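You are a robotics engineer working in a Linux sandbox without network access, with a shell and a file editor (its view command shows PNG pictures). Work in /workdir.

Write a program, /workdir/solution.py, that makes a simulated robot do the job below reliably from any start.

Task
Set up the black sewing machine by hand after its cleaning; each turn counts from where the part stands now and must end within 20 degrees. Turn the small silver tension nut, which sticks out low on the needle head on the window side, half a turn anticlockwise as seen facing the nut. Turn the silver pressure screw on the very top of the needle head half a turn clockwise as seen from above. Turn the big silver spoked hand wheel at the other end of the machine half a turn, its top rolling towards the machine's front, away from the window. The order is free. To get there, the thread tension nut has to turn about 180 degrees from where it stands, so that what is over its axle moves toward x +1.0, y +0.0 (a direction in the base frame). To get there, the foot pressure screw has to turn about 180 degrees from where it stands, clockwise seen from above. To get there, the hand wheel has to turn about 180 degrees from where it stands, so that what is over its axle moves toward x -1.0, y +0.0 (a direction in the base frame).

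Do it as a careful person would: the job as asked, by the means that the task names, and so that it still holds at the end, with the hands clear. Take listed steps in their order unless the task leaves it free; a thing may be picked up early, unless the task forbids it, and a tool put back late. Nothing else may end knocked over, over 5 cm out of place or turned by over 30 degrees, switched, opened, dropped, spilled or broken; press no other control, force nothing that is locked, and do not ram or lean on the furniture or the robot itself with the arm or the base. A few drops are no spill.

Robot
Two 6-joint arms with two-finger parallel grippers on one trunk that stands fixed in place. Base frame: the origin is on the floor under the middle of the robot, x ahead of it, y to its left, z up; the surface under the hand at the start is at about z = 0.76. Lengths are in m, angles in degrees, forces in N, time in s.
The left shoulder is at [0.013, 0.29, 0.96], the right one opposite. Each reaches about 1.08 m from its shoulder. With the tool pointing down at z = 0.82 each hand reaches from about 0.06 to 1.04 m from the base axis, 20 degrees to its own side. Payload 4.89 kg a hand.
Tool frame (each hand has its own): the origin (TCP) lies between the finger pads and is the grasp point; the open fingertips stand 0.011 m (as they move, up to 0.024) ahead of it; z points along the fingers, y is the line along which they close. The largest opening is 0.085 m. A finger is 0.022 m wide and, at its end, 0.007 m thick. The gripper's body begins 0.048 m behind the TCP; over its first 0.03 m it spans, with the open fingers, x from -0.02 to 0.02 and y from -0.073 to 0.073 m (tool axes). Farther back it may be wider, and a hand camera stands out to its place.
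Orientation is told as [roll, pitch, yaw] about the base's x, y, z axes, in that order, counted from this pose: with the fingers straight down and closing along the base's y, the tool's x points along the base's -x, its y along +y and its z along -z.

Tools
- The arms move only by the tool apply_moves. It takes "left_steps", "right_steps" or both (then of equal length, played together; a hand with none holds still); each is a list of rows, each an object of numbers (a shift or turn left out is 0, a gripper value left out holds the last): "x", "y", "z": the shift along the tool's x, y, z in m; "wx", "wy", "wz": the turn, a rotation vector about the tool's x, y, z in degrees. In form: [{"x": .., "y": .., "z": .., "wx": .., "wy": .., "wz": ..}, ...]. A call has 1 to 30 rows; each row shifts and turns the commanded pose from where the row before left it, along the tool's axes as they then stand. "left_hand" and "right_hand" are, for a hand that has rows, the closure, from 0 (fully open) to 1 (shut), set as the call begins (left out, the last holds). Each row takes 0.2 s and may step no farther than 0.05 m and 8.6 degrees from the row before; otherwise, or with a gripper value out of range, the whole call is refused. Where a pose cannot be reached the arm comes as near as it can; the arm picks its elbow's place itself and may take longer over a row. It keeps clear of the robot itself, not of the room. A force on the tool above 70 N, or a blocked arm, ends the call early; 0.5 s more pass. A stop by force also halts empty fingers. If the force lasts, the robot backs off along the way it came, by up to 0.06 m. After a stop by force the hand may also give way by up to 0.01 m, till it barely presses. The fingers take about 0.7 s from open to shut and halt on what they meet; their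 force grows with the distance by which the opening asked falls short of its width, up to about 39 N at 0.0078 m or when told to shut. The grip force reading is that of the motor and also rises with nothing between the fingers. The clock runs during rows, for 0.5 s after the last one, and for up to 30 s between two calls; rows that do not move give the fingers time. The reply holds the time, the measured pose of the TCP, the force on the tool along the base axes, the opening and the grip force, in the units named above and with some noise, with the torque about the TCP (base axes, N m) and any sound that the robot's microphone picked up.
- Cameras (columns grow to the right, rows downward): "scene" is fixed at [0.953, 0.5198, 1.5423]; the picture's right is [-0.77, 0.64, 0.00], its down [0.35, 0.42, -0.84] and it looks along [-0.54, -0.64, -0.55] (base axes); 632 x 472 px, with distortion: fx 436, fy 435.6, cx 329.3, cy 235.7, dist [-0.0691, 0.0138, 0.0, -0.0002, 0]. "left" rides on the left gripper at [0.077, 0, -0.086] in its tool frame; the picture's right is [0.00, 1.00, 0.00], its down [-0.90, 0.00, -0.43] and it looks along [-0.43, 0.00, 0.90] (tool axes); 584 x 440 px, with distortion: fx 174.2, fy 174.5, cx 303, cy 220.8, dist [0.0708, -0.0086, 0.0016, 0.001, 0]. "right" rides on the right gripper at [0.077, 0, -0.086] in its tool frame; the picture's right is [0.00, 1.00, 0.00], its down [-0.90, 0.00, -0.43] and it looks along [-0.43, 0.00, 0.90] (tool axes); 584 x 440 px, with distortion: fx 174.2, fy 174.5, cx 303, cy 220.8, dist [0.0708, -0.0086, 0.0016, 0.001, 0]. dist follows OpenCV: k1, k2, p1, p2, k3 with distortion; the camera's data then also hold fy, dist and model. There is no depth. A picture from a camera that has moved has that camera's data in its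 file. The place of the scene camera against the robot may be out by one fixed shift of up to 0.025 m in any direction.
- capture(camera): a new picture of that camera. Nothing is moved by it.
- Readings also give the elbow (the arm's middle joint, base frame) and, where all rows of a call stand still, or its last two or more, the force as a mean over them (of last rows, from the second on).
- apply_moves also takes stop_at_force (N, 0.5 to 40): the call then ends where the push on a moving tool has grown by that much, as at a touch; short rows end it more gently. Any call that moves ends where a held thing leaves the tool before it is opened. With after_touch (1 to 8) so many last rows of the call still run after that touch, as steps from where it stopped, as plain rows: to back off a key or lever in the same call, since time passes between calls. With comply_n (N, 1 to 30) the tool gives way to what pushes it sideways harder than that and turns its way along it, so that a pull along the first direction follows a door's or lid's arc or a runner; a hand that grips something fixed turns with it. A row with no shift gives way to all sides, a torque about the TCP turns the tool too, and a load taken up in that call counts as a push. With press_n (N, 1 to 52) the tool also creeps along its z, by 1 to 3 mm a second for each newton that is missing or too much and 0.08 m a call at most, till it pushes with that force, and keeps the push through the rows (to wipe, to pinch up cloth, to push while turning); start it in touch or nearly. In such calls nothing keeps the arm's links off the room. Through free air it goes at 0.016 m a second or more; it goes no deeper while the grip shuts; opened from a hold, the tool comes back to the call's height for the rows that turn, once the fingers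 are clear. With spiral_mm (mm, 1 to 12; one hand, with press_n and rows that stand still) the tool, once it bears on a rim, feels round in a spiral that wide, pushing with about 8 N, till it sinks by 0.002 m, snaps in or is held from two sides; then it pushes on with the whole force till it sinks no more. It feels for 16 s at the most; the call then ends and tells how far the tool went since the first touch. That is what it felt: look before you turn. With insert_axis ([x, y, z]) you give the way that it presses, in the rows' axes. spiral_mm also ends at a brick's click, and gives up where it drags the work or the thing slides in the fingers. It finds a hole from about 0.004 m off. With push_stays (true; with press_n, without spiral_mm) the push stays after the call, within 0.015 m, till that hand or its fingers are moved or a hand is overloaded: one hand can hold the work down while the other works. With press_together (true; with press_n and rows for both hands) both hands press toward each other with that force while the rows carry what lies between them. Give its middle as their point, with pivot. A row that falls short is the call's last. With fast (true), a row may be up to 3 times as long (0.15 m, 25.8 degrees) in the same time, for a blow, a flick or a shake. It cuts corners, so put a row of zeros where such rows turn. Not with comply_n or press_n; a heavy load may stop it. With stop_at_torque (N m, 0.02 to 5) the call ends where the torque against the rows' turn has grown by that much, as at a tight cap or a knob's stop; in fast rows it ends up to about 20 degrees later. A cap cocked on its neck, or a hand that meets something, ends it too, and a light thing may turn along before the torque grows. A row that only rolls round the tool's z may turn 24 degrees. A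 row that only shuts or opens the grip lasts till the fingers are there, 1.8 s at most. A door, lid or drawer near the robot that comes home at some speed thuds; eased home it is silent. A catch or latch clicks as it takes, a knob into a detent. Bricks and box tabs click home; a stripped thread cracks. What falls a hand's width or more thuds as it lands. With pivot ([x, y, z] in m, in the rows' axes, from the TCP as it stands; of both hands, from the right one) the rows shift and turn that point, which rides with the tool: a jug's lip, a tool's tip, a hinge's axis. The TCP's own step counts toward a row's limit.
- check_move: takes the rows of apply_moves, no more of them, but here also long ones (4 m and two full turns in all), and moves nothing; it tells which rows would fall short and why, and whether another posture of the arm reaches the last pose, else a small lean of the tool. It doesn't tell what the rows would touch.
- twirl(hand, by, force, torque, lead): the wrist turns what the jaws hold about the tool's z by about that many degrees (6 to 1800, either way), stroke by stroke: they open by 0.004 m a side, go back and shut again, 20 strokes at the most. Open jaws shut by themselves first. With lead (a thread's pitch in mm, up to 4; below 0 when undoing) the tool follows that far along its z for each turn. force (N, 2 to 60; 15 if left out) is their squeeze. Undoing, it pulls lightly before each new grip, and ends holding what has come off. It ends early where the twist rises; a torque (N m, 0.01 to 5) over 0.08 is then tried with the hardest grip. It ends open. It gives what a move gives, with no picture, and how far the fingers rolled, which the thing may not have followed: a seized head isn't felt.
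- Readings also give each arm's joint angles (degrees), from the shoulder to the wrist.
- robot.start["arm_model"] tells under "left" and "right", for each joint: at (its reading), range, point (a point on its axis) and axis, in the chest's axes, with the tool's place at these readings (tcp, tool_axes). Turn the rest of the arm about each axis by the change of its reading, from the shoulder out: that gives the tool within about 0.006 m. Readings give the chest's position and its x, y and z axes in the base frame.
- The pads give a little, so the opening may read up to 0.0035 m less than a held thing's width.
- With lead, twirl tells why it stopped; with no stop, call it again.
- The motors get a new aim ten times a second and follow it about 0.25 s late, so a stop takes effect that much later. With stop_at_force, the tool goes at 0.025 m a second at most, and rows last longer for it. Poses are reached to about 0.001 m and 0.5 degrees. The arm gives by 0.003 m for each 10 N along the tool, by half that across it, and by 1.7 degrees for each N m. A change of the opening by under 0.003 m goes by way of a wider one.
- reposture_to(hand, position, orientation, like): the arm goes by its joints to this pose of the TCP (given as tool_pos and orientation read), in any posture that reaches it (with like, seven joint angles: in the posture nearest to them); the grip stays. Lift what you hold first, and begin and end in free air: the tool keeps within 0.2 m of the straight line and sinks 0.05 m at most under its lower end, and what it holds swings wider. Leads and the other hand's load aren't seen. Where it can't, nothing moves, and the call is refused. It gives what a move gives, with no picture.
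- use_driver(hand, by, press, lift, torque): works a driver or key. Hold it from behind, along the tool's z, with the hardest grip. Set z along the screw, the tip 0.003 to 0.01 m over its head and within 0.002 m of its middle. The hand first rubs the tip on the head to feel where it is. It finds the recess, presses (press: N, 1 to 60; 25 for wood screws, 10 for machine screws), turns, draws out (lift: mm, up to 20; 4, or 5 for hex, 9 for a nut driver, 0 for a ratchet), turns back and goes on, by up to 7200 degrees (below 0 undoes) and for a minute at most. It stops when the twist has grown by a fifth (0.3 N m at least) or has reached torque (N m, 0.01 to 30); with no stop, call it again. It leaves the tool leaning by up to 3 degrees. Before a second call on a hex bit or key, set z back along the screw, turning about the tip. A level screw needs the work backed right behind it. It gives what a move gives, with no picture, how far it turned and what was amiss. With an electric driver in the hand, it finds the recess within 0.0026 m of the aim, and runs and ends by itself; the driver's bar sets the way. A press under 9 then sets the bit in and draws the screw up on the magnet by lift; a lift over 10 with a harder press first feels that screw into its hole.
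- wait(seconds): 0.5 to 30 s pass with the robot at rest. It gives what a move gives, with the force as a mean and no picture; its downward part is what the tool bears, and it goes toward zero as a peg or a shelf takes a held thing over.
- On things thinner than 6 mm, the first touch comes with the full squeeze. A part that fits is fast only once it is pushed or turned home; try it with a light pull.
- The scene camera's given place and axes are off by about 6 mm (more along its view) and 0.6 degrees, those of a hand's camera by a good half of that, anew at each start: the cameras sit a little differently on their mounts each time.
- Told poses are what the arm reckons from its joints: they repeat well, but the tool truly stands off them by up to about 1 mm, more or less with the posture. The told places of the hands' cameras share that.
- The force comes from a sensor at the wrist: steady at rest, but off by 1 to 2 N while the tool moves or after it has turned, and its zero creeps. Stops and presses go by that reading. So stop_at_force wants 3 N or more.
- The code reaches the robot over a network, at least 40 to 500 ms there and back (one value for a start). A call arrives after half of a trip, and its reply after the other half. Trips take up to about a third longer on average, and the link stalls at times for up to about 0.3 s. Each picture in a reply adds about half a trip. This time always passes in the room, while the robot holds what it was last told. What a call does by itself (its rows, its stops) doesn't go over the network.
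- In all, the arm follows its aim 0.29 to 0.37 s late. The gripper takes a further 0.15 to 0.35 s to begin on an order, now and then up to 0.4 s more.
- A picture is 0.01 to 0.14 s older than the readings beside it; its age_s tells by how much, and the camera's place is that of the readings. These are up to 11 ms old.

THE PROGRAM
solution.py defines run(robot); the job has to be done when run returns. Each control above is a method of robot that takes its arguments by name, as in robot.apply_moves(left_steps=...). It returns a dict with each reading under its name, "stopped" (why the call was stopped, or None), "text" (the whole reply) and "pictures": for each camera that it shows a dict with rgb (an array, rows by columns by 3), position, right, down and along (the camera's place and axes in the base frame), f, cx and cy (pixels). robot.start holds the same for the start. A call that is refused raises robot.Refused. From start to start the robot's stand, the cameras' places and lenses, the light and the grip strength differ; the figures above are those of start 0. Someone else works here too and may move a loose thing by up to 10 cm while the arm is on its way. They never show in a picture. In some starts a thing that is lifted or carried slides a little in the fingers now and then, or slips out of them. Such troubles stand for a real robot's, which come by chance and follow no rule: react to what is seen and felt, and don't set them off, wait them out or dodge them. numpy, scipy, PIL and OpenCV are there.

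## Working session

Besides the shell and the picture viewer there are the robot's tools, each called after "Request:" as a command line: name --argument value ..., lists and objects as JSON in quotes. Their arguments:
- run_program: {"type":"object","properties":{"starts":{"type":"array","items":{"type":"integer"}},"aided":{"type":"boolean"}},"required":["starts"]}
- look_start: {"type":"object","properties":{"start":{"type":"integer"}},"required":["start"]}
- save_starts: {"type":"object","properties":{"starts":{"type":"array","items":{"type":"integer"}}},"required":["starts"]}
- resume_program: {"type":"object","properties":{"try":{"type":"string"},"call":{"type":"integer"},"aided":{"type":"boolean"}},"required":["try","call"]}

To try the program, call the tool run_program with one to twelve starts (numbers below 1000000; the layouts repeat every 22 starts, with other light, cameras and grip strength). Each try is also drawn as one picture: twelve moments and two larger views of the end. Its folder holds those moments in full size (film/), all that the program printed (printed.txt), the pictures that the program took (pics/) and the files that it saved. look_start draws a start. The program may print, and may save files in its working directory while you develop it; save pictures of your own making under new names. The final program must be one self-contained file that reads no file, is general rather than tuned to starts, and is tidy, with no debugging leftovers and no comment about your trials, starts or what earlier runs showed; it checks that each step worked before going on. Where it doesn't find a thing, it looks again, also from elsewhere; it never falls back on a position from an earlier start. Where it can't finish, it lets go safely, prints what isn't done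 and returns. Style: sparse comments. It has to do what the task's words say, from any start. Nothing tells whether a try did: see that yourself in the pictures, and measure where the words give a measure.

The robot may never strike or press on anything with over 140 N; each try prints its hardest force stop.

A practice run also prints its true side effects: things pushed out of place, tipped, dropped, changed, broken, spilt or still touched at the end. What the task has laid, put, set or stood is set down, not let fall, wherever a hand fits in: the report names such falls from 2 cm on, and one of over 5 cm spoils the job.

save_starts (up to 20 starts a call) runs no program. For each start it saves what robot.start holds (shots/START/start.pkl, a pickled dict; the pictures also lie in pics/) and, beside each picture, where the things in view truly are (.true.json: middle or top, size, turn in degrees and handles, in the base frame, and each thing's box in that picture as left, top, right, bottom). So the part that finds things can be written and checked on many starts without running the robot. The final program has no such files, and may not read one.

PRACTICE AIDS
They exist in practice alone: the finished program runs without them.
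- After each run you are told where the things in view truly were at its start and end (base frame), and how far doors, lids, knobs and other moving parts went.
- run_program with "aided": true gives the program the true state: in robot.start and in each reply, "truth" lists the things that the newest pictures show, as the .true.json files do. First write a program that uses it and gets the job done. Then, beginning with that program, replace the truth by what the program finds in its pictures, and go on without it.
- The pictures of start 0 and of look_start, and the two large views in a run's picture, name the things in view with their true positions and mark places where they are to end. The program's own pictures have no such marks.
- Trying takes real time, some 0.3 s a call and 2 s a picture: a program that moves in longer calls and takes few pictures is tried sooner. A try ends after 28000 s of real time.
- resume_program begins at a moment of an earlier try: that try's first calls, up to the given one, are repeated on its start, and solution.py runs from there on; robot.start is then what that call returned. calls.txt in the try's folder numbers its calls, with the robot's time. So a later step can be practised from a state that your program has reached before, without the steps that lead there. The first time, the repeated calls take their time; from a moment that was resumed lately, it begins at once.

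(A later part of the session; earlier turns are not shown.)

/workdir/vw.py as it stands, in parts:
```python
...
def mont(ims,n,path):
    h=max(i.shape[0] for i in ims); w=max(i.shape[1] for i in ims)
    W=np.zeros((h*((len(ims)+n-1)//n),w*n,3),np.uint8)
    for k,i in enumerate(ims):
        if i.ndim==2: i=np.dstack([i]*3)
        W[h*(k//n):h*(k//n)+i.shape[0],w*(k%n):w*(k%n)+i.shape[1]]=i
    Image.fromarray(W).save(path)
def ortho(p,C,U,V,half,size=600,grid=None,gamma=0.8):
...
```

```bash
cd /workdir && ls && cat lib0.py && cat vw.py && cat solution.py && ls runs
```

```text
lib0.py
pics
runs
shots
solution.py
start0
tab.py
vw.py
import numpy as np, pickle, time
from scipy.spatial.transform import Rotation as Rot
R0=np.diag([-1.,1,-1])
X,Y,Z=np.eye(3)
def unit(v):
    v=np.asarray(v,float); return v/np.linalg.norm(v)
def frame(z,x):
    z=unit(z); x=unit(np.asarray(x,float)-z*np.dot(x,z)); return np.column_stack([x,np.cross(z,x),z])
def rot(axis,deg): return Rot.from_rotvec(unit(axis)*np.radians(deg)).as_matrix()
def euler(R): return [float(v) for v in Rot.from_matrix(R@R0).as_euler('xyz',degrees=True)]
def clos(w): return float(np.clip(1-w/0.085,0,1))
class Bot:
    def __init__(s,robot):
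        s.r=robot; s.last=robot.start; s.shots=[]
        s.cmd={h:s.pose(h) for h in ('left','right')}
    def pose(s,h):
        return np.array(s.last[h+'_tool_pos']), Rot.from_euler('xyz',s.last[h+'_orientation'],degrees=True).as_matrix()@R0
    def rows(s,p,R,poses):
        out=[]
        for q,Q in poses:
            d=R.T@(q-p); w=np.degrees(Rot.from_matrix(R.T@Q).as_rotvec())
            out.append(dict(zip(('x','y','z','wx','wy','wz'),map(float,[*d,*w])))); p,R=q,Q
        return out
    def line(s,p,R,q,Q,step=0.04,ang=8):
        w=Rot.from_matrix(Q@R.T).as_rotvec()
        n=int(max(1,np.ceil(np.linalg.norm(q-p)/step),np.ceil(np.degrees(np.linalg.norm(w))/ang)))
        return [(p+(q-p)*k/n,Rot.from_rotvec(w*k/n).as_matrix()@R) for k in range(1,n+1)]
    def play(s,h,poses,grip=None,tag='',**kw):
        if grip is not None: kw[h+'_hand']=grip
        for i in range(0,len(poses),30):
            part=poses[i:i+30]
            s.last=s.r.apply_moves(**{h+'_steps':s.rows(*s.cmd[h],part)},**kw)
            s.cmd[h]=part[-1]
            s.log(h,tag)
            if s.last['stopped']:
                s.cmd[h]=s.pose(h); print('STOP',s.last['stopped'],'|',s.last['text'].split('\n')[-1]); break
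        return s.last
    def log(s,h,tag):
        p,R=s.pose(h); q,Q=s.cmd[h]; L=s.last
        print(f"{L['t']:6.1f}",h[0],tag,p,'e',np.round((p-q)*1e3,1),np.round(np.degrees(Rot.from_matrix(R@Q.T).as_rotvec()),1),'J',[round(a) for a in L[h+'_joint angles']],'F',L[h+'_force'],'T',L[h+'_wrist_torque'],'w',L[h+'_grip_width'],L[h+'_grip_force'])
    def go(s,h,q,Q=None,step=0.04,ang=8,**kw):
        p,R=s.cmd[h]; Q=R if Q is None else Q; q=np.array(q,float)
        return s.play(h,s.line(p,R,q,Q,step,ang),**kw)
    def still(s,h,n=3,**kw): return s.play(h,[s.cmd[h]]*n,**kw)
    def snap(s,c,tag=''):
        r=s.r.capture(camera=c); p=dict(r['pictures'][c]); p['tag']=tag; p['cam']=c
        if c!='scene': p['tool']=s.pose(c)
        s.shots.append(p); return p
    def save(s): pickle.dump(s.shots,open('shots.pkl','wb'))
def truth(robot):
    S=[np.array(t['centre']) for t in robot.start['truth'] if t['name']=='foot pressure screw'][0]
    return S, S+[0.027,0.030,-0.106], S+[-0.014,-0.318,-0.040]
import pickle,sys,cv2,numpy as np
from PIL import Image
def proj(p,X):
    X=np.atleast_2d(X)-p['position']; c=np.stack([X@p['right'],X@p['down'],X@p['along']],1)
    x=c[:,0]/c[:,2]; y=c[:,1]/c[:,2]; k1,k2,p1,p2,k3=p['dist']; r=x*x+y*y; g=1+k1*r+k2*r*r+k3*r**3
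    return np.stack([p['f']*(x*g+2*p1*x*y+p2*(r+2*x*x))+p['cx'],p['fy']*(y*g+p1*(r+2*y*y)+2*p2*x*y)+p['cy']],1)
def crop(p,X,half,size=700,gamma=1.0):
    u,v=proj(p,X)[0]; s=size/(2*half)
    M=np.array([[s,0,size/2-s*u],[0,s,size/2-s*v]])
    im=cv2.warpAffine(p['rgb'],M,(size,size),flags=cv2.INTER_CUBIC)
    return (255*(im/255.)**gamma).astype(np.uint8)
def mont(ims,n,path):
    h=max(i.shape[0] for i in ims); w=max(i.shape[1] for i in ims)
    W=np.zeros((h*((len(ims)+n-1)//n),w*n,3),np.uint8)
    for k,i in enumerate(ims):
        if i.ndim==2: i=np.dstack([i]*3)
        W[h*(k//n):h*(k//n)+i.shape[0],w*(k%n):w*(k%n)+i.shape[1]]=i
    Image.fromarray(W).save(path)
def ortho(p,C,U,V,half,size=600,grid=None,gamma=0.8):
    t=(np.arange(size)-size/2)*2*half/size
    a,b=np.meshgrid(t,t); X=np.array(C)+a.reshape(-1,1)*np.array(U,float)+b.reshape(-1,1)*np.array(V,float)
    q=proj(p,X).astype(np.float32).reshape(size,size,2)
    im=cv2.remap(p['rgb'],q[...,0],q[...,1],cv2.INTER_CUBIC)
    im=(255*(im/255.)**gamma).astype(np.uint8)
    if grid:
        o=im.copy()
        for k in range(-int(half/grid),int(half/grid)+1):
            c=int(round(size/2+k*grid*size/2/half)); col=(255,0,0) if k==0 else (0,255,0)
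            cv2.line(o,(c,0),(c,size),col,1); cv2.line(o,(0,c),(size,c),col,1)
        im=cv2.addWeighted(im,.7,o,.3,0)
    return im
def ray(p,uv):
    K=np.array([[p['f'],0,p['cx']],[0,p['fy'],p['cy']],[0,0,1]])
    x,y=cv2.undistortPoints(np.array([[uv]],float),K,np.array(p['dist'],float))[0,0]
    d=x*p['right']+y*p['down']+p['along']; return d/np.linalg.norm(d)
def tri(obs):
    A=np.zeros((3,3));b=np.zeros(3)
    for p,uv in obs:
        d=ray(p,uv);M=np.eye(3)-np.outer(d,d);A+=M;b+=M@p['position']
    return np.linalg.solve(A,b)
def start(s): return pickle.load(open(f'shots/{s}/start.pkl','rb'))
import numpy as np, pickle, time
from scipy.spatial.transform import Rotation as Rot
R0=np.diag([-1.,1,-1])
X,Y,Z=np.eye(3)
def unit(v):
    v=np.asarray(v,float); return v/np.linalg.norm(v)
def frame(z,x):
    z=unit(z); x=unit(np.asarray(x,float)-z*np.dot(x,z)); return np.column_stack([x,np.cross(z,x),z])
def rot(axis,deg): return Rot.from_rotvec(unit(axis)*np.radians(deg)).as_matrix()
def euler(R): return [float(v) for v in Rot.from_matrix(R@R0).as_euler('xyz',degrees=True)]
def clos(w): return float(np.clip(1-w/0.085,0,1))
class Bot:
    def __init__(s,robot):
        s.r=robot; s.last=robot.start; s.shots=[]
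        s.cmd={h:s.pose(h) for h in ('left','right')}
    def pose(s,h):
        return np.array(s.last[h+'_tool_pos']), Rot.from_euler('xyz',s.last[h+'_orientation'],degrees=True).as_matrix()@R0
    def rows(s,p,R,poses):
        out=[]
        for q,Q in poses:
            d=R.T@(q-p); w=np.degrees(Rot.from_matrix(R.T@Q).as_rotvec())
            out.append(dict(zip(('x','y','z','wx','wy','wz'),map(float,[*d,*w])))); p,R=q,Q
        return out
    def line(s,p,R,q,Q,step=0.04,ang=8):
        w=Rot.from_matrix(Q@R.T).as_rotvec()
        n=int(max(1,np.ceil(np.linalg.norm(q-p)/step),np.ceil(np.degrees(np.linalg.norm(w))/ang)))
        return [(p+(q-p)*k/n,Rot.from_rotvec(w*k/n).as_matrix()@R) for k in range(1,n+1)]
    def play(s,h,poses,grip=None,tag='',**kw):
        if grip is not None: kw[h+'_hand']=grip
        for i in range(0,len(poses),30):
            part=poses[i:i+30]
            s.last=s.r.apply_moves(**{h+'_steps':s.rows(*s.cmd[h],part)},**kw)
            s.cmd[h]=part[-1]
            s.log(h,tag)
            if s.last['stopped']:
                s.cmd[h]=s.pose(h); print('STOP',s.last['stopped'],'|',s.last['text'].split('\n')[-1]); break
        return s.last
    def log(s,h,tag):
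        p,R=s.pose(h); q,Q=s.cmd[h]; L=s.last
        print(f"{L['t']:6.1f}",h[0],tag,p,'e',np.round((p-q)*1e3,1),np.round(np.degrees(Rot.from_matrix(R@Q.T).as_rotvec()),1),'J',[round(a) for a in L[h+'_joint angles']],'F',L[h+'_force'],'T',L[h+'_wrist_torque'],'w',L[h+'_grip_width'],L[h+'_grip_force'])
    def go(s,h,q,Q=None,step=0.04,ang=8,**kw):
        p,R=s.cmd[h]; Q=R if Q is None else Q; q=np.array(q,float)
        return s.play(h,s.line(p,R,q,Q,step,ang),**kw)
    def still(s,h,n=3,**kw): return s.play(h,[s.cmd[h]]*n,**kw)
    def snap(s,c,tag=''):
        r=s.r.capture(camera=c); p=dict(r['pictures'][c]); p['tag']=tag; p['cam']=c
        if c!='scene': p['tool']=s.pose(c)
        s.shots.append(p); return p
    def save(s): pickle.dump(s.shots,open('shots.pkl','wb'))
def truth(robot):
    S=[np.array(t['centre']) for t in robot.start['truth'] if t['name']=='foot pressure screw'][0]
    return S, S+[0.027,0.030,-0.106], S+[-0.014,-0.318,-0.040]
def run(robot):
    b=Bot(robot)
    S,N,W=truth(robot); S=S+[0,0,0.007]
    rng=np.random.default_rng(int(robot.start['left_tool_pos'][0]*1e4))
    e=lambda: rng.uniform(-0.004,0.004,3)
    b.shots.append(dict(tag='truth',S=S,N=N,W=W,start=robot.start['pictures']))
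    h='right'
    def wp(th,back=0.0):
        t=np.radians(th); u=np.array([np.cos(t),0,np.sin(t)])
        return W+0.0564*u+Y*(0.0055-0.024-back), frame(Y,[np.sin(t),0,-np.cos(t)])
    b.go(h,W+[0.05,0.0,0.22]+e(),R0); b.snap(h,'over')
    b.go(h,W+[0,-0.08,0.16],rot(Z,-90)@R0)
    P=W+[0,-0.065,0]+e()
    b.go(h,P,frame(Y,Z)); b.snap(h,'w')
    b.go(h,P,frame(Y,-X),ang=8); b.snap(h,'w')
    b.go(h,P,frame(Y,Z)); b.go(h,P,frame(Y,X)); b.snap(h,'w')
    b.go(h,*wp(104.5,0.03),grip=clos(0.03))
    b.go(h,*wp(104.5),stop_at_force=5,tag='in')
    b.still(h,1,grip=1,tag='grip')
    b.play(h,[wp(104.5+6*i) for i in range(1,31)],tag='arc')
    b.still(h,1,grip=clos(0.03),tag='open')
    b.go(h,*wp(284.5,0.04),tag='out')
    b.go(h,P,frame(Y,Z),grip=0); b.snap(h,'w2')
    b.go(h,W+[0,-0.08,0.16],rot(Z,-90)@R0)
    b.go(h,[0.4,-0.3,1.27],R0)
    h='left'
    b.go(h,S+[0.05,0.0,0.18]+e(),R0); b.snap(h,'over')
    P=S+[0,0,0.05]+e()
    for yaw in (115,25,-65):
        b.go(h,P,rot(Z,yaw)@R0); b.snap(h,'s')
    for yaw in (-65,25,115):
        R=rot(Z,yaw)@R0
        b.go(h,P-0.06*R[:,0],R); b.snap(h,'st')
    b.go(h,S+[0.027,0.13,0.05],rot(Z,90)@R0)
    b.go(h,N+[0,0.10,0.04]+e(),rot(Z,90)@R0); b.snap(h,'nt')
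    z=unit(-Y-np.tan(np.radians(3))*Z)
    P=N-z*0.04+e()/2
    b.go(h,N-z*0.09,frame(z,Z))
    b.go(h,P,frame(z,Z)); b.snap(h,'n')
    b.go(h,P,frame(z,X)); b.snap(h,'n')
    b.go(h,P,frame(z,Z)); b.go(h,P,frame(z,-X)); b.snap(h,'n')
    b.save()
002_start1
004_start0
005_start37
006_start37
007_start37
008_start37
009_start37
010_start37
011_start0
011_start1
011_start10
011_start11
011_start12
011_start18
011_start2
011_start23
011_start30
011_start4
011_start6
011_start7
```

```bash
cd /workdir && cat > ds.py <<'E'
import pickle,glob,numpy as np
STARTS=[0,1,2,4,6,7,10,11,12,18,23,30]
def load(s):
    d=pickle.load(open(f'runs/011_start{s}/shots.pkl','rb')); return d[0],d[1:]
E
python -c "
from ds import *; from vw import *
T,P=load(0)
print(T['S'],T['N'],T['W'])
for p in P: print(p['tag'],p['cam'],p['position'],[k for k in p if k not in ('rgb',)] if p is P[0] else '')
mont([p['rgb'] for p in P],4,'/tmp/a.png')
"; nproc
```

```text
[0.664 0.061 1.025] [0.691 0.091 0.912] [ 0.65  -0.257  0.978]
over right [ 0.625  -0.2568  1.2804] ['position', 'right', 'down', 'along', 'f', 'cx', 'cy', 'fy', 'dist', 'model', 'age_s', 'tag', 'cam', 'tool']
w right [ 0.6532 -0.4086  1.0529] 
w right [ 0.576  -0.4085  0.976 ] 
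w right [ 0.7303 -0.4086  0.9757] 
w2 right [ 0.6537 -0.4075  1.052 ] 
over left [0.6357 0.0641 1.2937] 
s left [ 0.6967 -0.006   1.1597] 
s left [0.5948 0.0311 1.1597] 
s left [0.6318 0.1333 1.1595] 
st left [0.657  0.0789 1.159 ] 
st left [0.6488 0.0573 1.1595] 
st left [0.6714 0.0478 1.1591] 
nt left [0.6953 0.1165 1.0395] 
n left [0.6911 0.2113 0.9956] 
n left [0.7679 0.2161 0.9183] 
n left [0.6139 0.2155 0.9186] 
2
```

View /tmp/a.png

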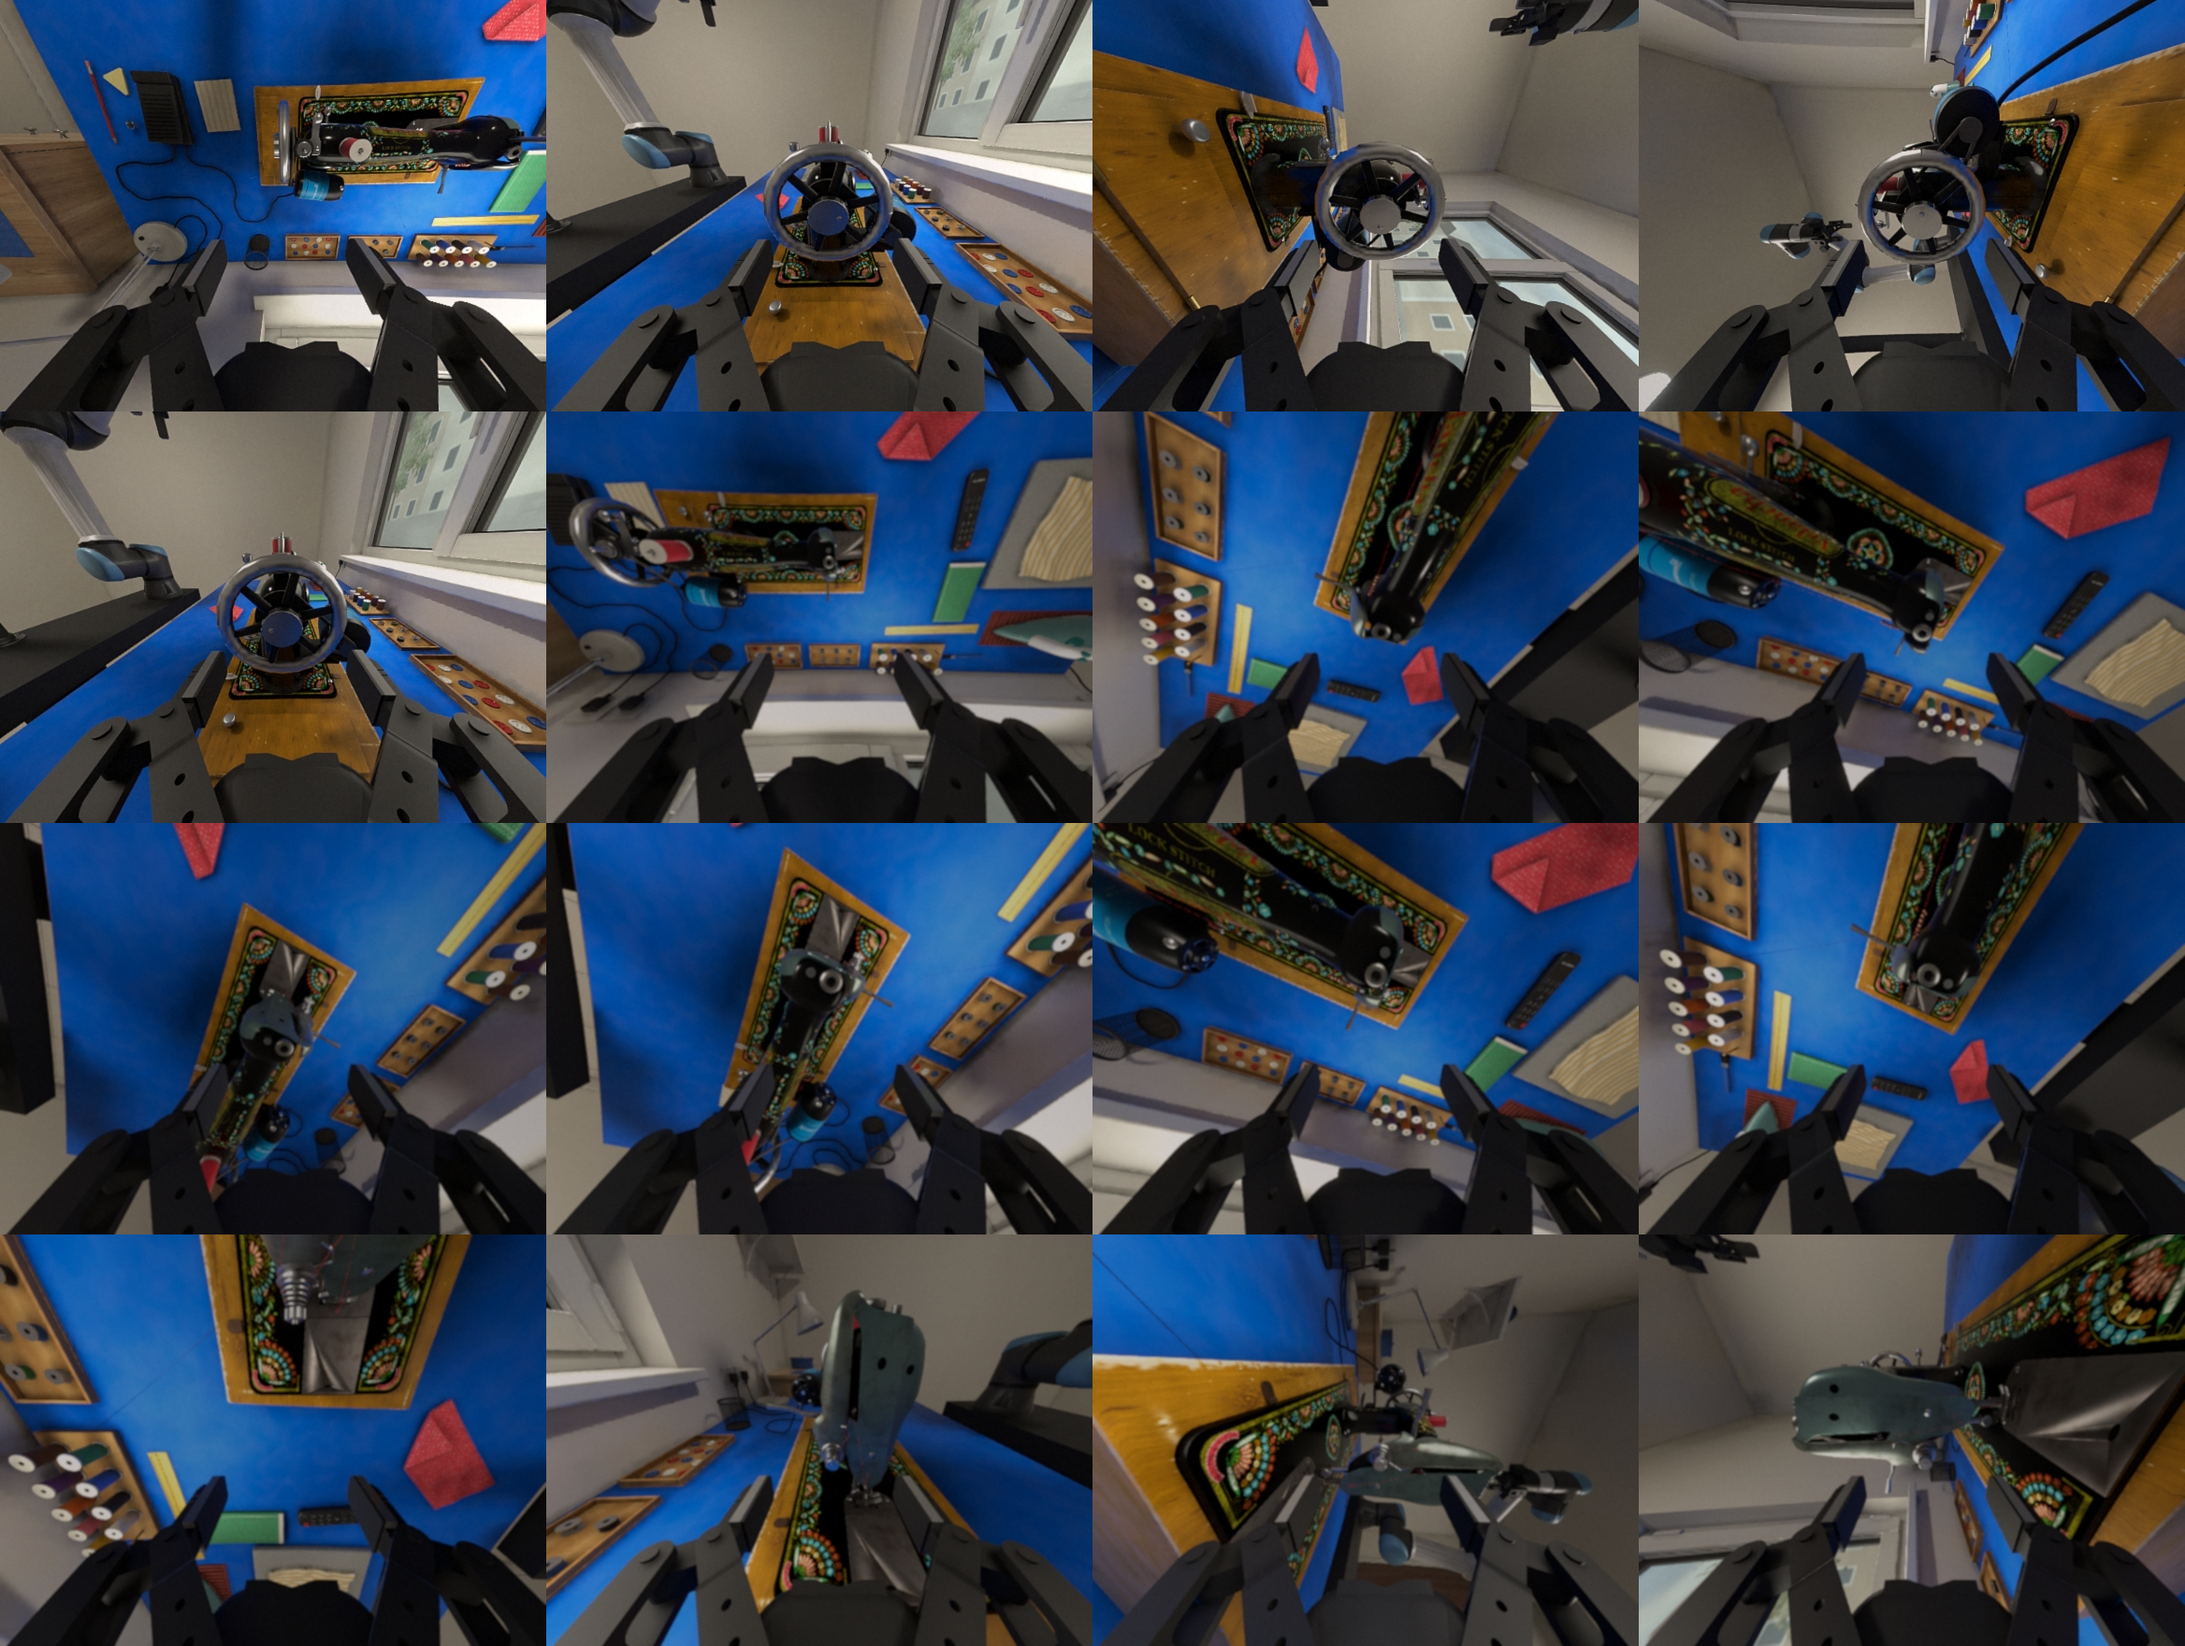

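```bash
cd /workdir && python -c "
from ds import *; from vw import *
ims=[]
for s in STARTS:
    T,P=load(s)
    C=np.array([T['S'][0]-0.009,T['S'][1]-0.137,0.82])
    for p in (T['start']['right'],P[0]):
        ims.append(ortho(p,C,[1,0,0],[0,-1,0],0.3,360,gamma=1))
mont(ims,6,'/tmp/a.png')
"
```

```text
(no output)
```

View /tmp/a.png

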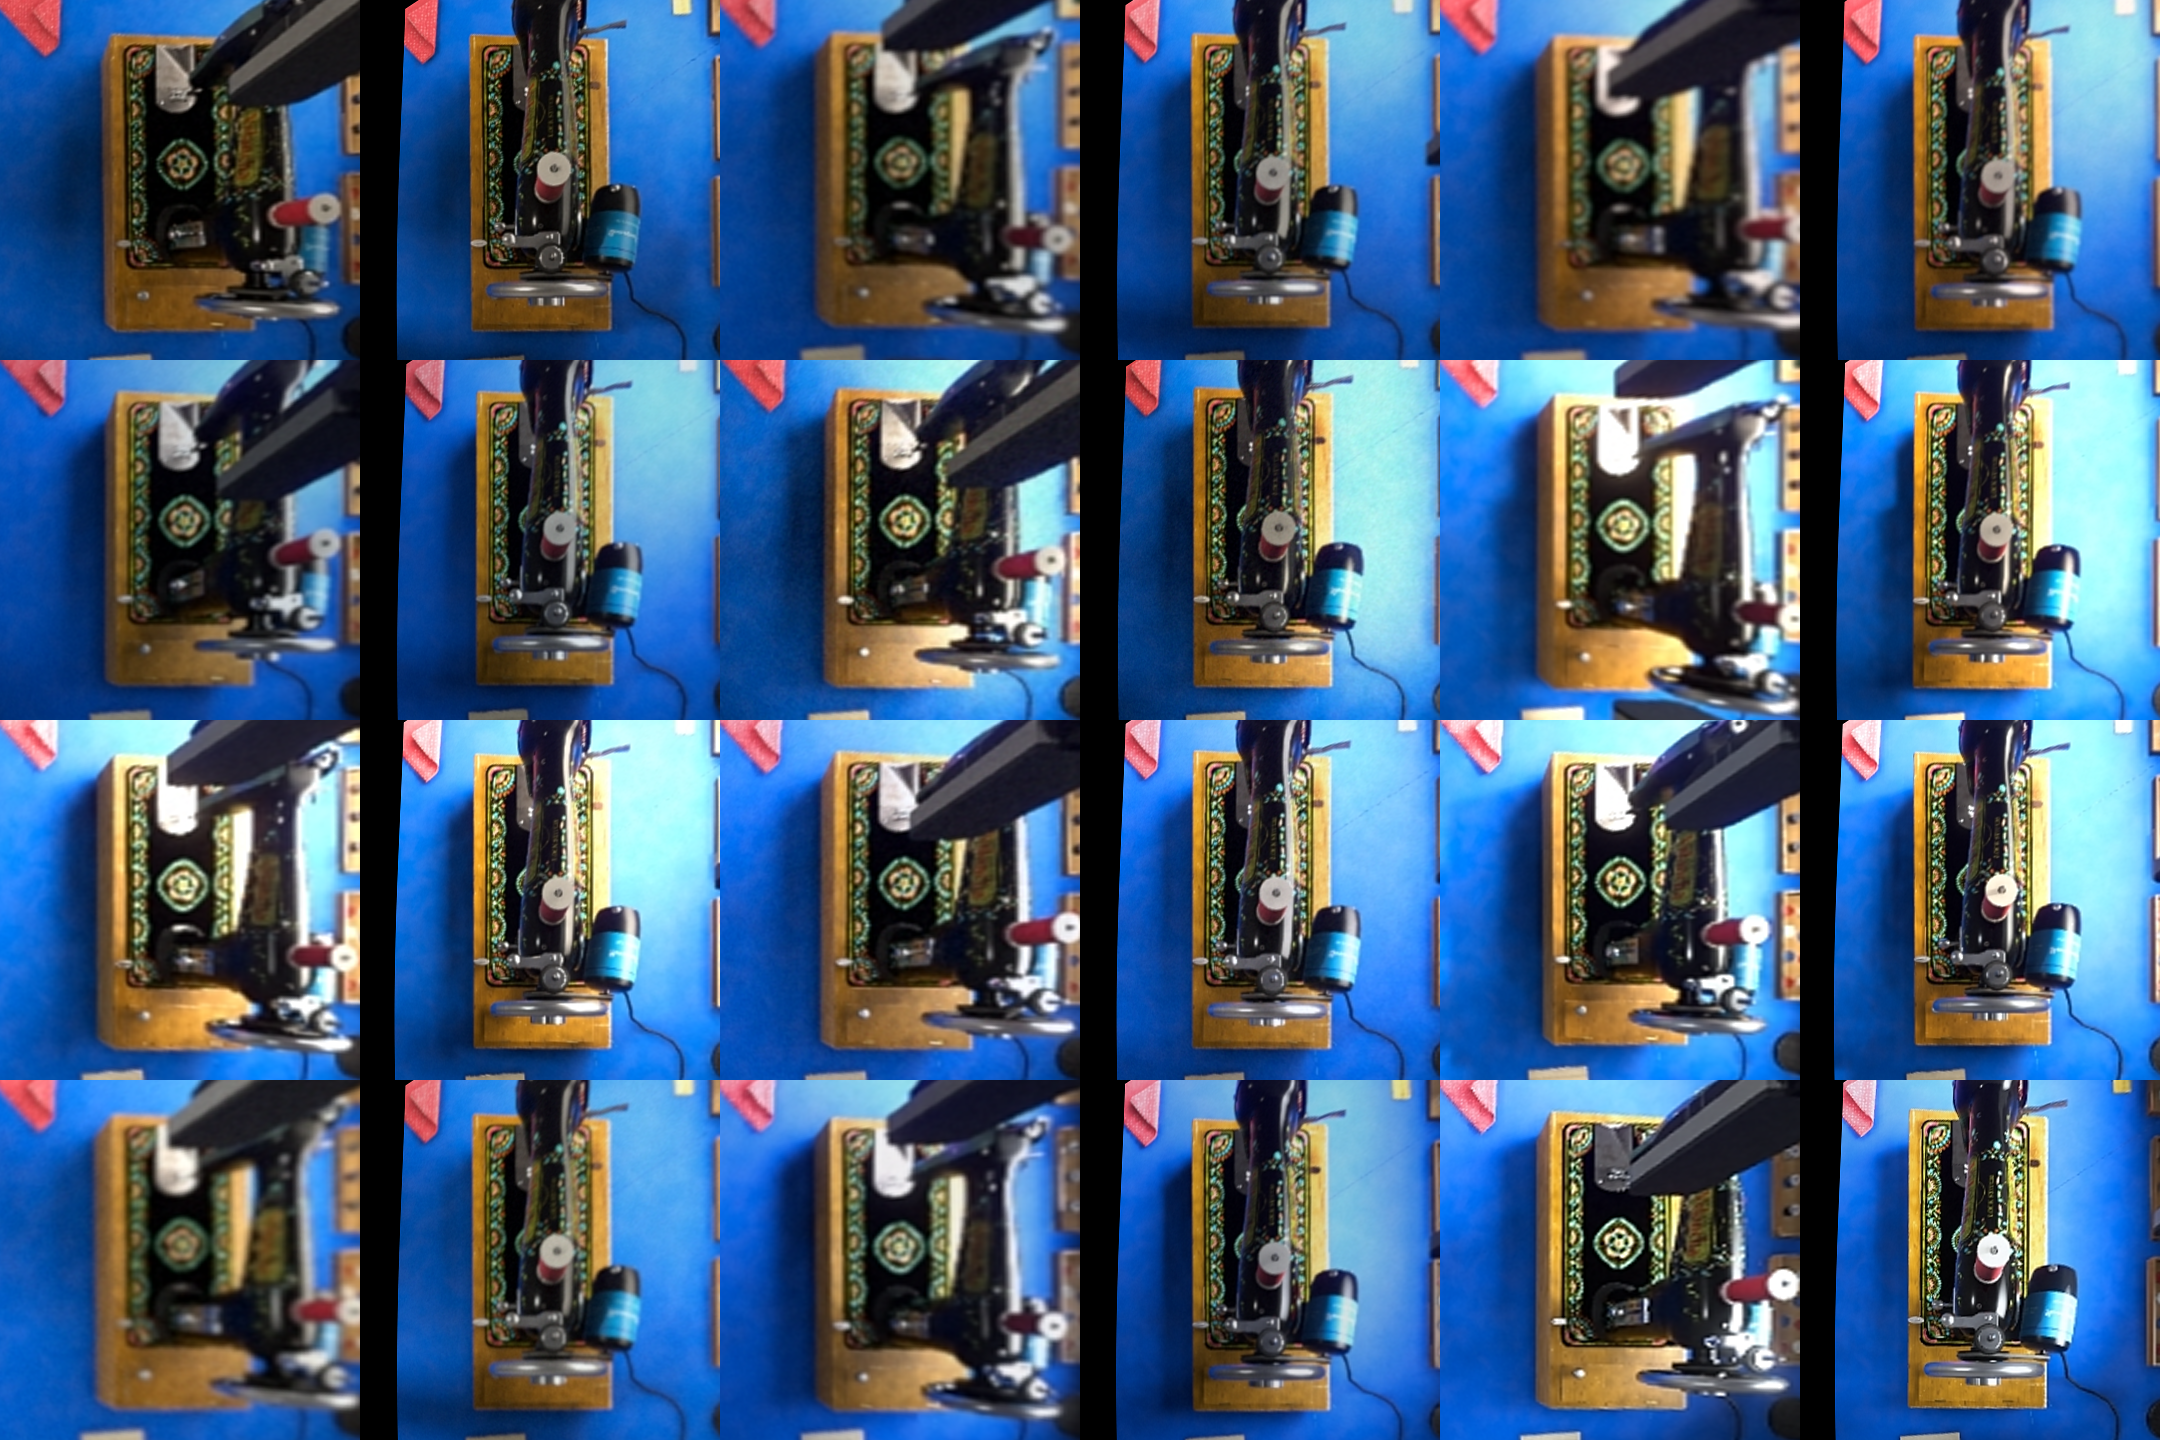

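```bash
cd /workdir && cat > per.py <<'E'
import cv2
import numpy as np
from scipy.spatial.transform import Rotation
X, Y, Z = np.eye(3)
def rot(axis, deg):
    return Rotation.from_rotvec(np.asarray(axis, float) * np.radians(deg)).as_matrix()

def rectify(pic, img, centre, u, v, half_u, half_v, step):
    a, b = np.meshgrid(np.arange(-round(half_u / step), round(half_u / step) + 1) * step,
                       np.arange(-round(half_v / step), round(half_v / step) + 1) * step)
    d = centre - pic["position"] + a[..., None] * u + b[..., None] * v
    depth = np.maximum(d @ pic["along"], 1e-6)
    x, y = np.clip(d @ pic["right"] / depth, -9, 9), np.clip(d @ pic["down"] / depth, -9, 9)
    k1, k2, p1, p2, k3 = pic["dist"]
    r = x * x + y * y
    g = 1 + r * (k1 + r * (k2 + r * k3))
    col = pic["f"] * (x * g + 2 * p1 * x * y + p2 * (r + 2 * x * x)) + pic["cx"]
    row = pic["fy"] * (y * g + p1 * (r + 2 * y * y) + 2 * p2 * x * y) + pic["cy"]
    seen = (r < 4) & (col > 0) & (row > 0) & (col < img.shape[1] - 1) & (row < img.shape[0] - 1)
    out = cv2.remap(img, np.where(seen, col, -9).astype(np.float32), np.where(seen, row, -9).astype(np.float32), cv2.INTER_CUBIC)
    return out, seen
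def warmth(pic):
    rgb = pic["rgb"].astype(np.float32)
    return (rgb[..., 0] - rgb[..., 2]) / (rgb[..., 0] + rgb[..., 2] + 30)
E
python -c "
from ds import *; from per import *
for z in (0.81,0.82,0.83):
  res=[]
  for s in STARTS:
    T,P=load(s)
    C=np.array([T['S'][0]-0.009,T['S'][1]-0.137,z])
    r=[]
    for p in (P[0],P[5],P[10],P[12]):
        o,seen=rectify(p,warmth(p),C,X,Y,0.15,0.3,0.001)
        def edge(prof,sg): 
            g=np.gradient(cv2.GaussianBlur(prof[None],(0,0),1.5)[0])*sg; return np.argmax(g)
        a=o[490:530].mean(0)
        b=o[:,50:80].mean(1)
        r+=[edge(a[:70],1)-150, edge(a[230:],-1)+80, edge(b[:90],1)-300, edge(b[510:],-1)+210]
    res.append(r)
  print(z); print(np.array(res) if z==0.82 else np.median(res,0))
"
```

```text
0.81
[-114.   115.5 -248.   253.5 -119.   117.5 -256.   247.5 -117.5  119.5
 -300.   249.5 -120.5  120.  -300.   246.5]
0.82
[[-118  112 -251  242 -112  124 -250  247 -115  122 -300  250 -123  116
  -300  249]
 [-115  112 -245  244 -120  113 -254  241 -117  116 -300  241 -113  121
  -300  243]
 [-111  116 -250  241 -121  115 -249  250 -122  115 -300  248 -123  119
  -300  242]
 [-107  120 -241  248 -120  108 -240  250 -120  109 -300  248 -121  109
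  -300  245]
 [-111  118 -245  254 -116  112 -254  238 -113  114 -300  239 -111  116
  -300  244]
 [-110   89 -246  245 -118   83 -242  244 -116   83 -300  243 -114   84
  -300  243]
 [-111   87 -247  243 -116  116 -245  247 -115  117 -300  247 -116  116
  -300  245]
 [-113  117 -247  248 -114  118 -247  244 -112  118 -300  246 -115  114
  -300  248]
 [-111   87 -242  246 -111   91 -247  249 -113   90 -300  250 -121  116
  -300  250]
 [-113  116 -250  243 -118  117 -254  242 -116  119 -300  243 -114  122
  -300  245]
 [-114  111 -252  234 -121  111 -249  244 -119  114 -300  243 -116  118
  -300  243]
 [-119  113 -246  250 -110  116 -233  248 -111  115 -300  248 -113  109
  -300  249]]
0.83
[-110.5  112.  -245.   235.  -116.   110.5 -239.5  243.5 -113.5  110.5
 -300.   243.5 -110.5  112.  -300.   243.5]
```

```bash
cd /workdir && cat >> per.py <<'E'

BASE_HALF = (0.115, 0.245)
BASE_TOP = 0.82
def find_base(pic, around, reach, yaws):
    """The wooden base as a warm rectangular band with a dark bed inside: (middle, yaw, score)."""
    step = 0.0025
    hx, hy = (round(h / step) for h in BASE_HALF)
    band = 6
    sides = []
    for axis, half, other in ((1, hx, hy), (0, hy, hx)):
        for sign in (-1, 1):
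            sides.append((axis, sign, half, other))
    img = cv2.GaussianBlur(warmth(pic), (0, 0), 0.7)
    best = (None, 0, -1)
    for yaw in yaws:
        R = rot(Z, yaw)
        centre = np.array([around[0], around[1], BASE_TOP])
        top, seen = rectify(pic, img, centre, R[:, 0], R[:, 1], reach + 0.15, reach + 0.28, step)
        scores = []
        for axis, sign, half, other in sides:
            size = (band, 2 * other) if axis == 1 else (2 * other, band)
            mean = cv2.blur(top * seen, size)
            cover = cv2.blur(seen.astype(np.float32), size)
            at = lambda a, k: np.roll(a, -sign * k, axis)
            edge = at(mean, half - band // 2) - at(mean, half + band // 2)
            scores.append(edge * (at(cover, half + band // 2) > 0.6))
        scores = np.array(scores)
        total = np.sqrt(np.maximum(scores, 0)).mean(0) ** 2
        n = round(reach / step)
        cy, cx = np.array(total.shape) // 2
        total = total[cy - n:cy + n + 1, cx - n:cx + n + 1]
        j, i = np.unravel_index(total.argmax(), total.shape)
        if total[j, i] > best[2]:
            best = (centre + R @ [(i - n) * step, (j - n) * step, 0], yaw, float(total[j, i]), scores[:, cy - n + j, cx - n + i])
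    return best
E
cat > t1.py <<'E'
from ds import *; from per import *; import vw,json,time
np.set_printoptions(precision=2,suppress=True,linewidth=200)
for s in STARTS:
    T,P=load(s)
    C=np.array([T['S'][0]-0.009,T['S'][1]-0.137,0.82])
    out=[]
    t=time.time()
    for p,ar,re,yw in [(T['start'][c],(0.7,0),0.45,range(-21,22,3)) for c in('right','left','scene')]+[(P[i],C[:2]+0.02,0.1,np.arange(-5,5.1,.5)) for i in (0,5)]:
        c,y,sc,sd=find_base(p,ar,re,yw); out.append('%5.0f %5.0f %5.1f %.2f|'%(*((c-C)[:2]*1e3),y,sc))
    print(s,' '.join(out),round(time.time()-t,1))
E
python t1.py
```

```text
0   -13    -4   0.0 0.43|    -4    -2  -3.0 0.36|    -3   -24   0.0 0.49|     0    -3   0.5 0.79|     8     0   0.0 0.63| 1.2
1   -25     1   0.0 0.33|   -14    -6  -3.0 0.40|   -20     1   0.0 0.49|     0    -0   0.5 0.67|     0    -5   0.5 0.61| 1.1
2   -20    -4   0.0 0.35|   -17    -1  -3.0 0.34|    22   -11   0.0 0.60|     5    -3   0.5 0.67|    -3     0  -0.5 0.56| 1.2
4    -5     4   0.0 0.39|   -27     8   0.0 0.34|    15   -17   0.0 0.51|     8     5   0.0 0.65|    -2     5   0.0 0.58| 1.3
6    -3     4   0.0 0.31|   -23    -6   0.0 0.34|    15   -16   0.0 0.55|     5     5  -0.5 0.61|     0    -7   0.0 0.52| 1.1
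7   -22    -2   0.0 0.31|   -32    -2   0.0 0.33|     5    21   0.0 0.51|     3     0   0.0 0.59|    -2     3   0.0 0.46| 1.2
10   -22    -4   0.0 0.31|   -17    -6  -3.0 0.33|     0   -17   0.0 0.36|     3     0   0.0 0.57|    -0     0  -0.5 0.48| 1.2
11   -17    -1   0.0 0.39|   -20     1   0.0 0.35|    14     7   3.0 0.40|     3     0   0.0 0.65|     5     0   0.0 0.54| 1.3
12   -10     4   0.0 0.32|   -12    -1  -3.0 0.37|     7    -4   0.0 0.43|     5     3   0.0 0.58|     5     3   0.0 0.57| 1.3
18   -22    -2   0.0 0.35|   -19    -6  -3.0 0.40|     0   -21   0.0 0.64|     3    -3   0.0 0.71|     0    -5   0.0 0.63| 1.2
23   -27    -7   0.0 0.30|   -27    -4   0.0 0.31|     1     8  -3.0 0.36|     0    -8   0.5 0.60|    -2    -3   0.0 0.49| 1.2
30   -25    -1   0.0 0.43|   -25    11   0.0 0.32|     7    -4   0.0 0.78|    -5     3   0.0 0.66|     5     8  -1.0 0.44| 1.2
```

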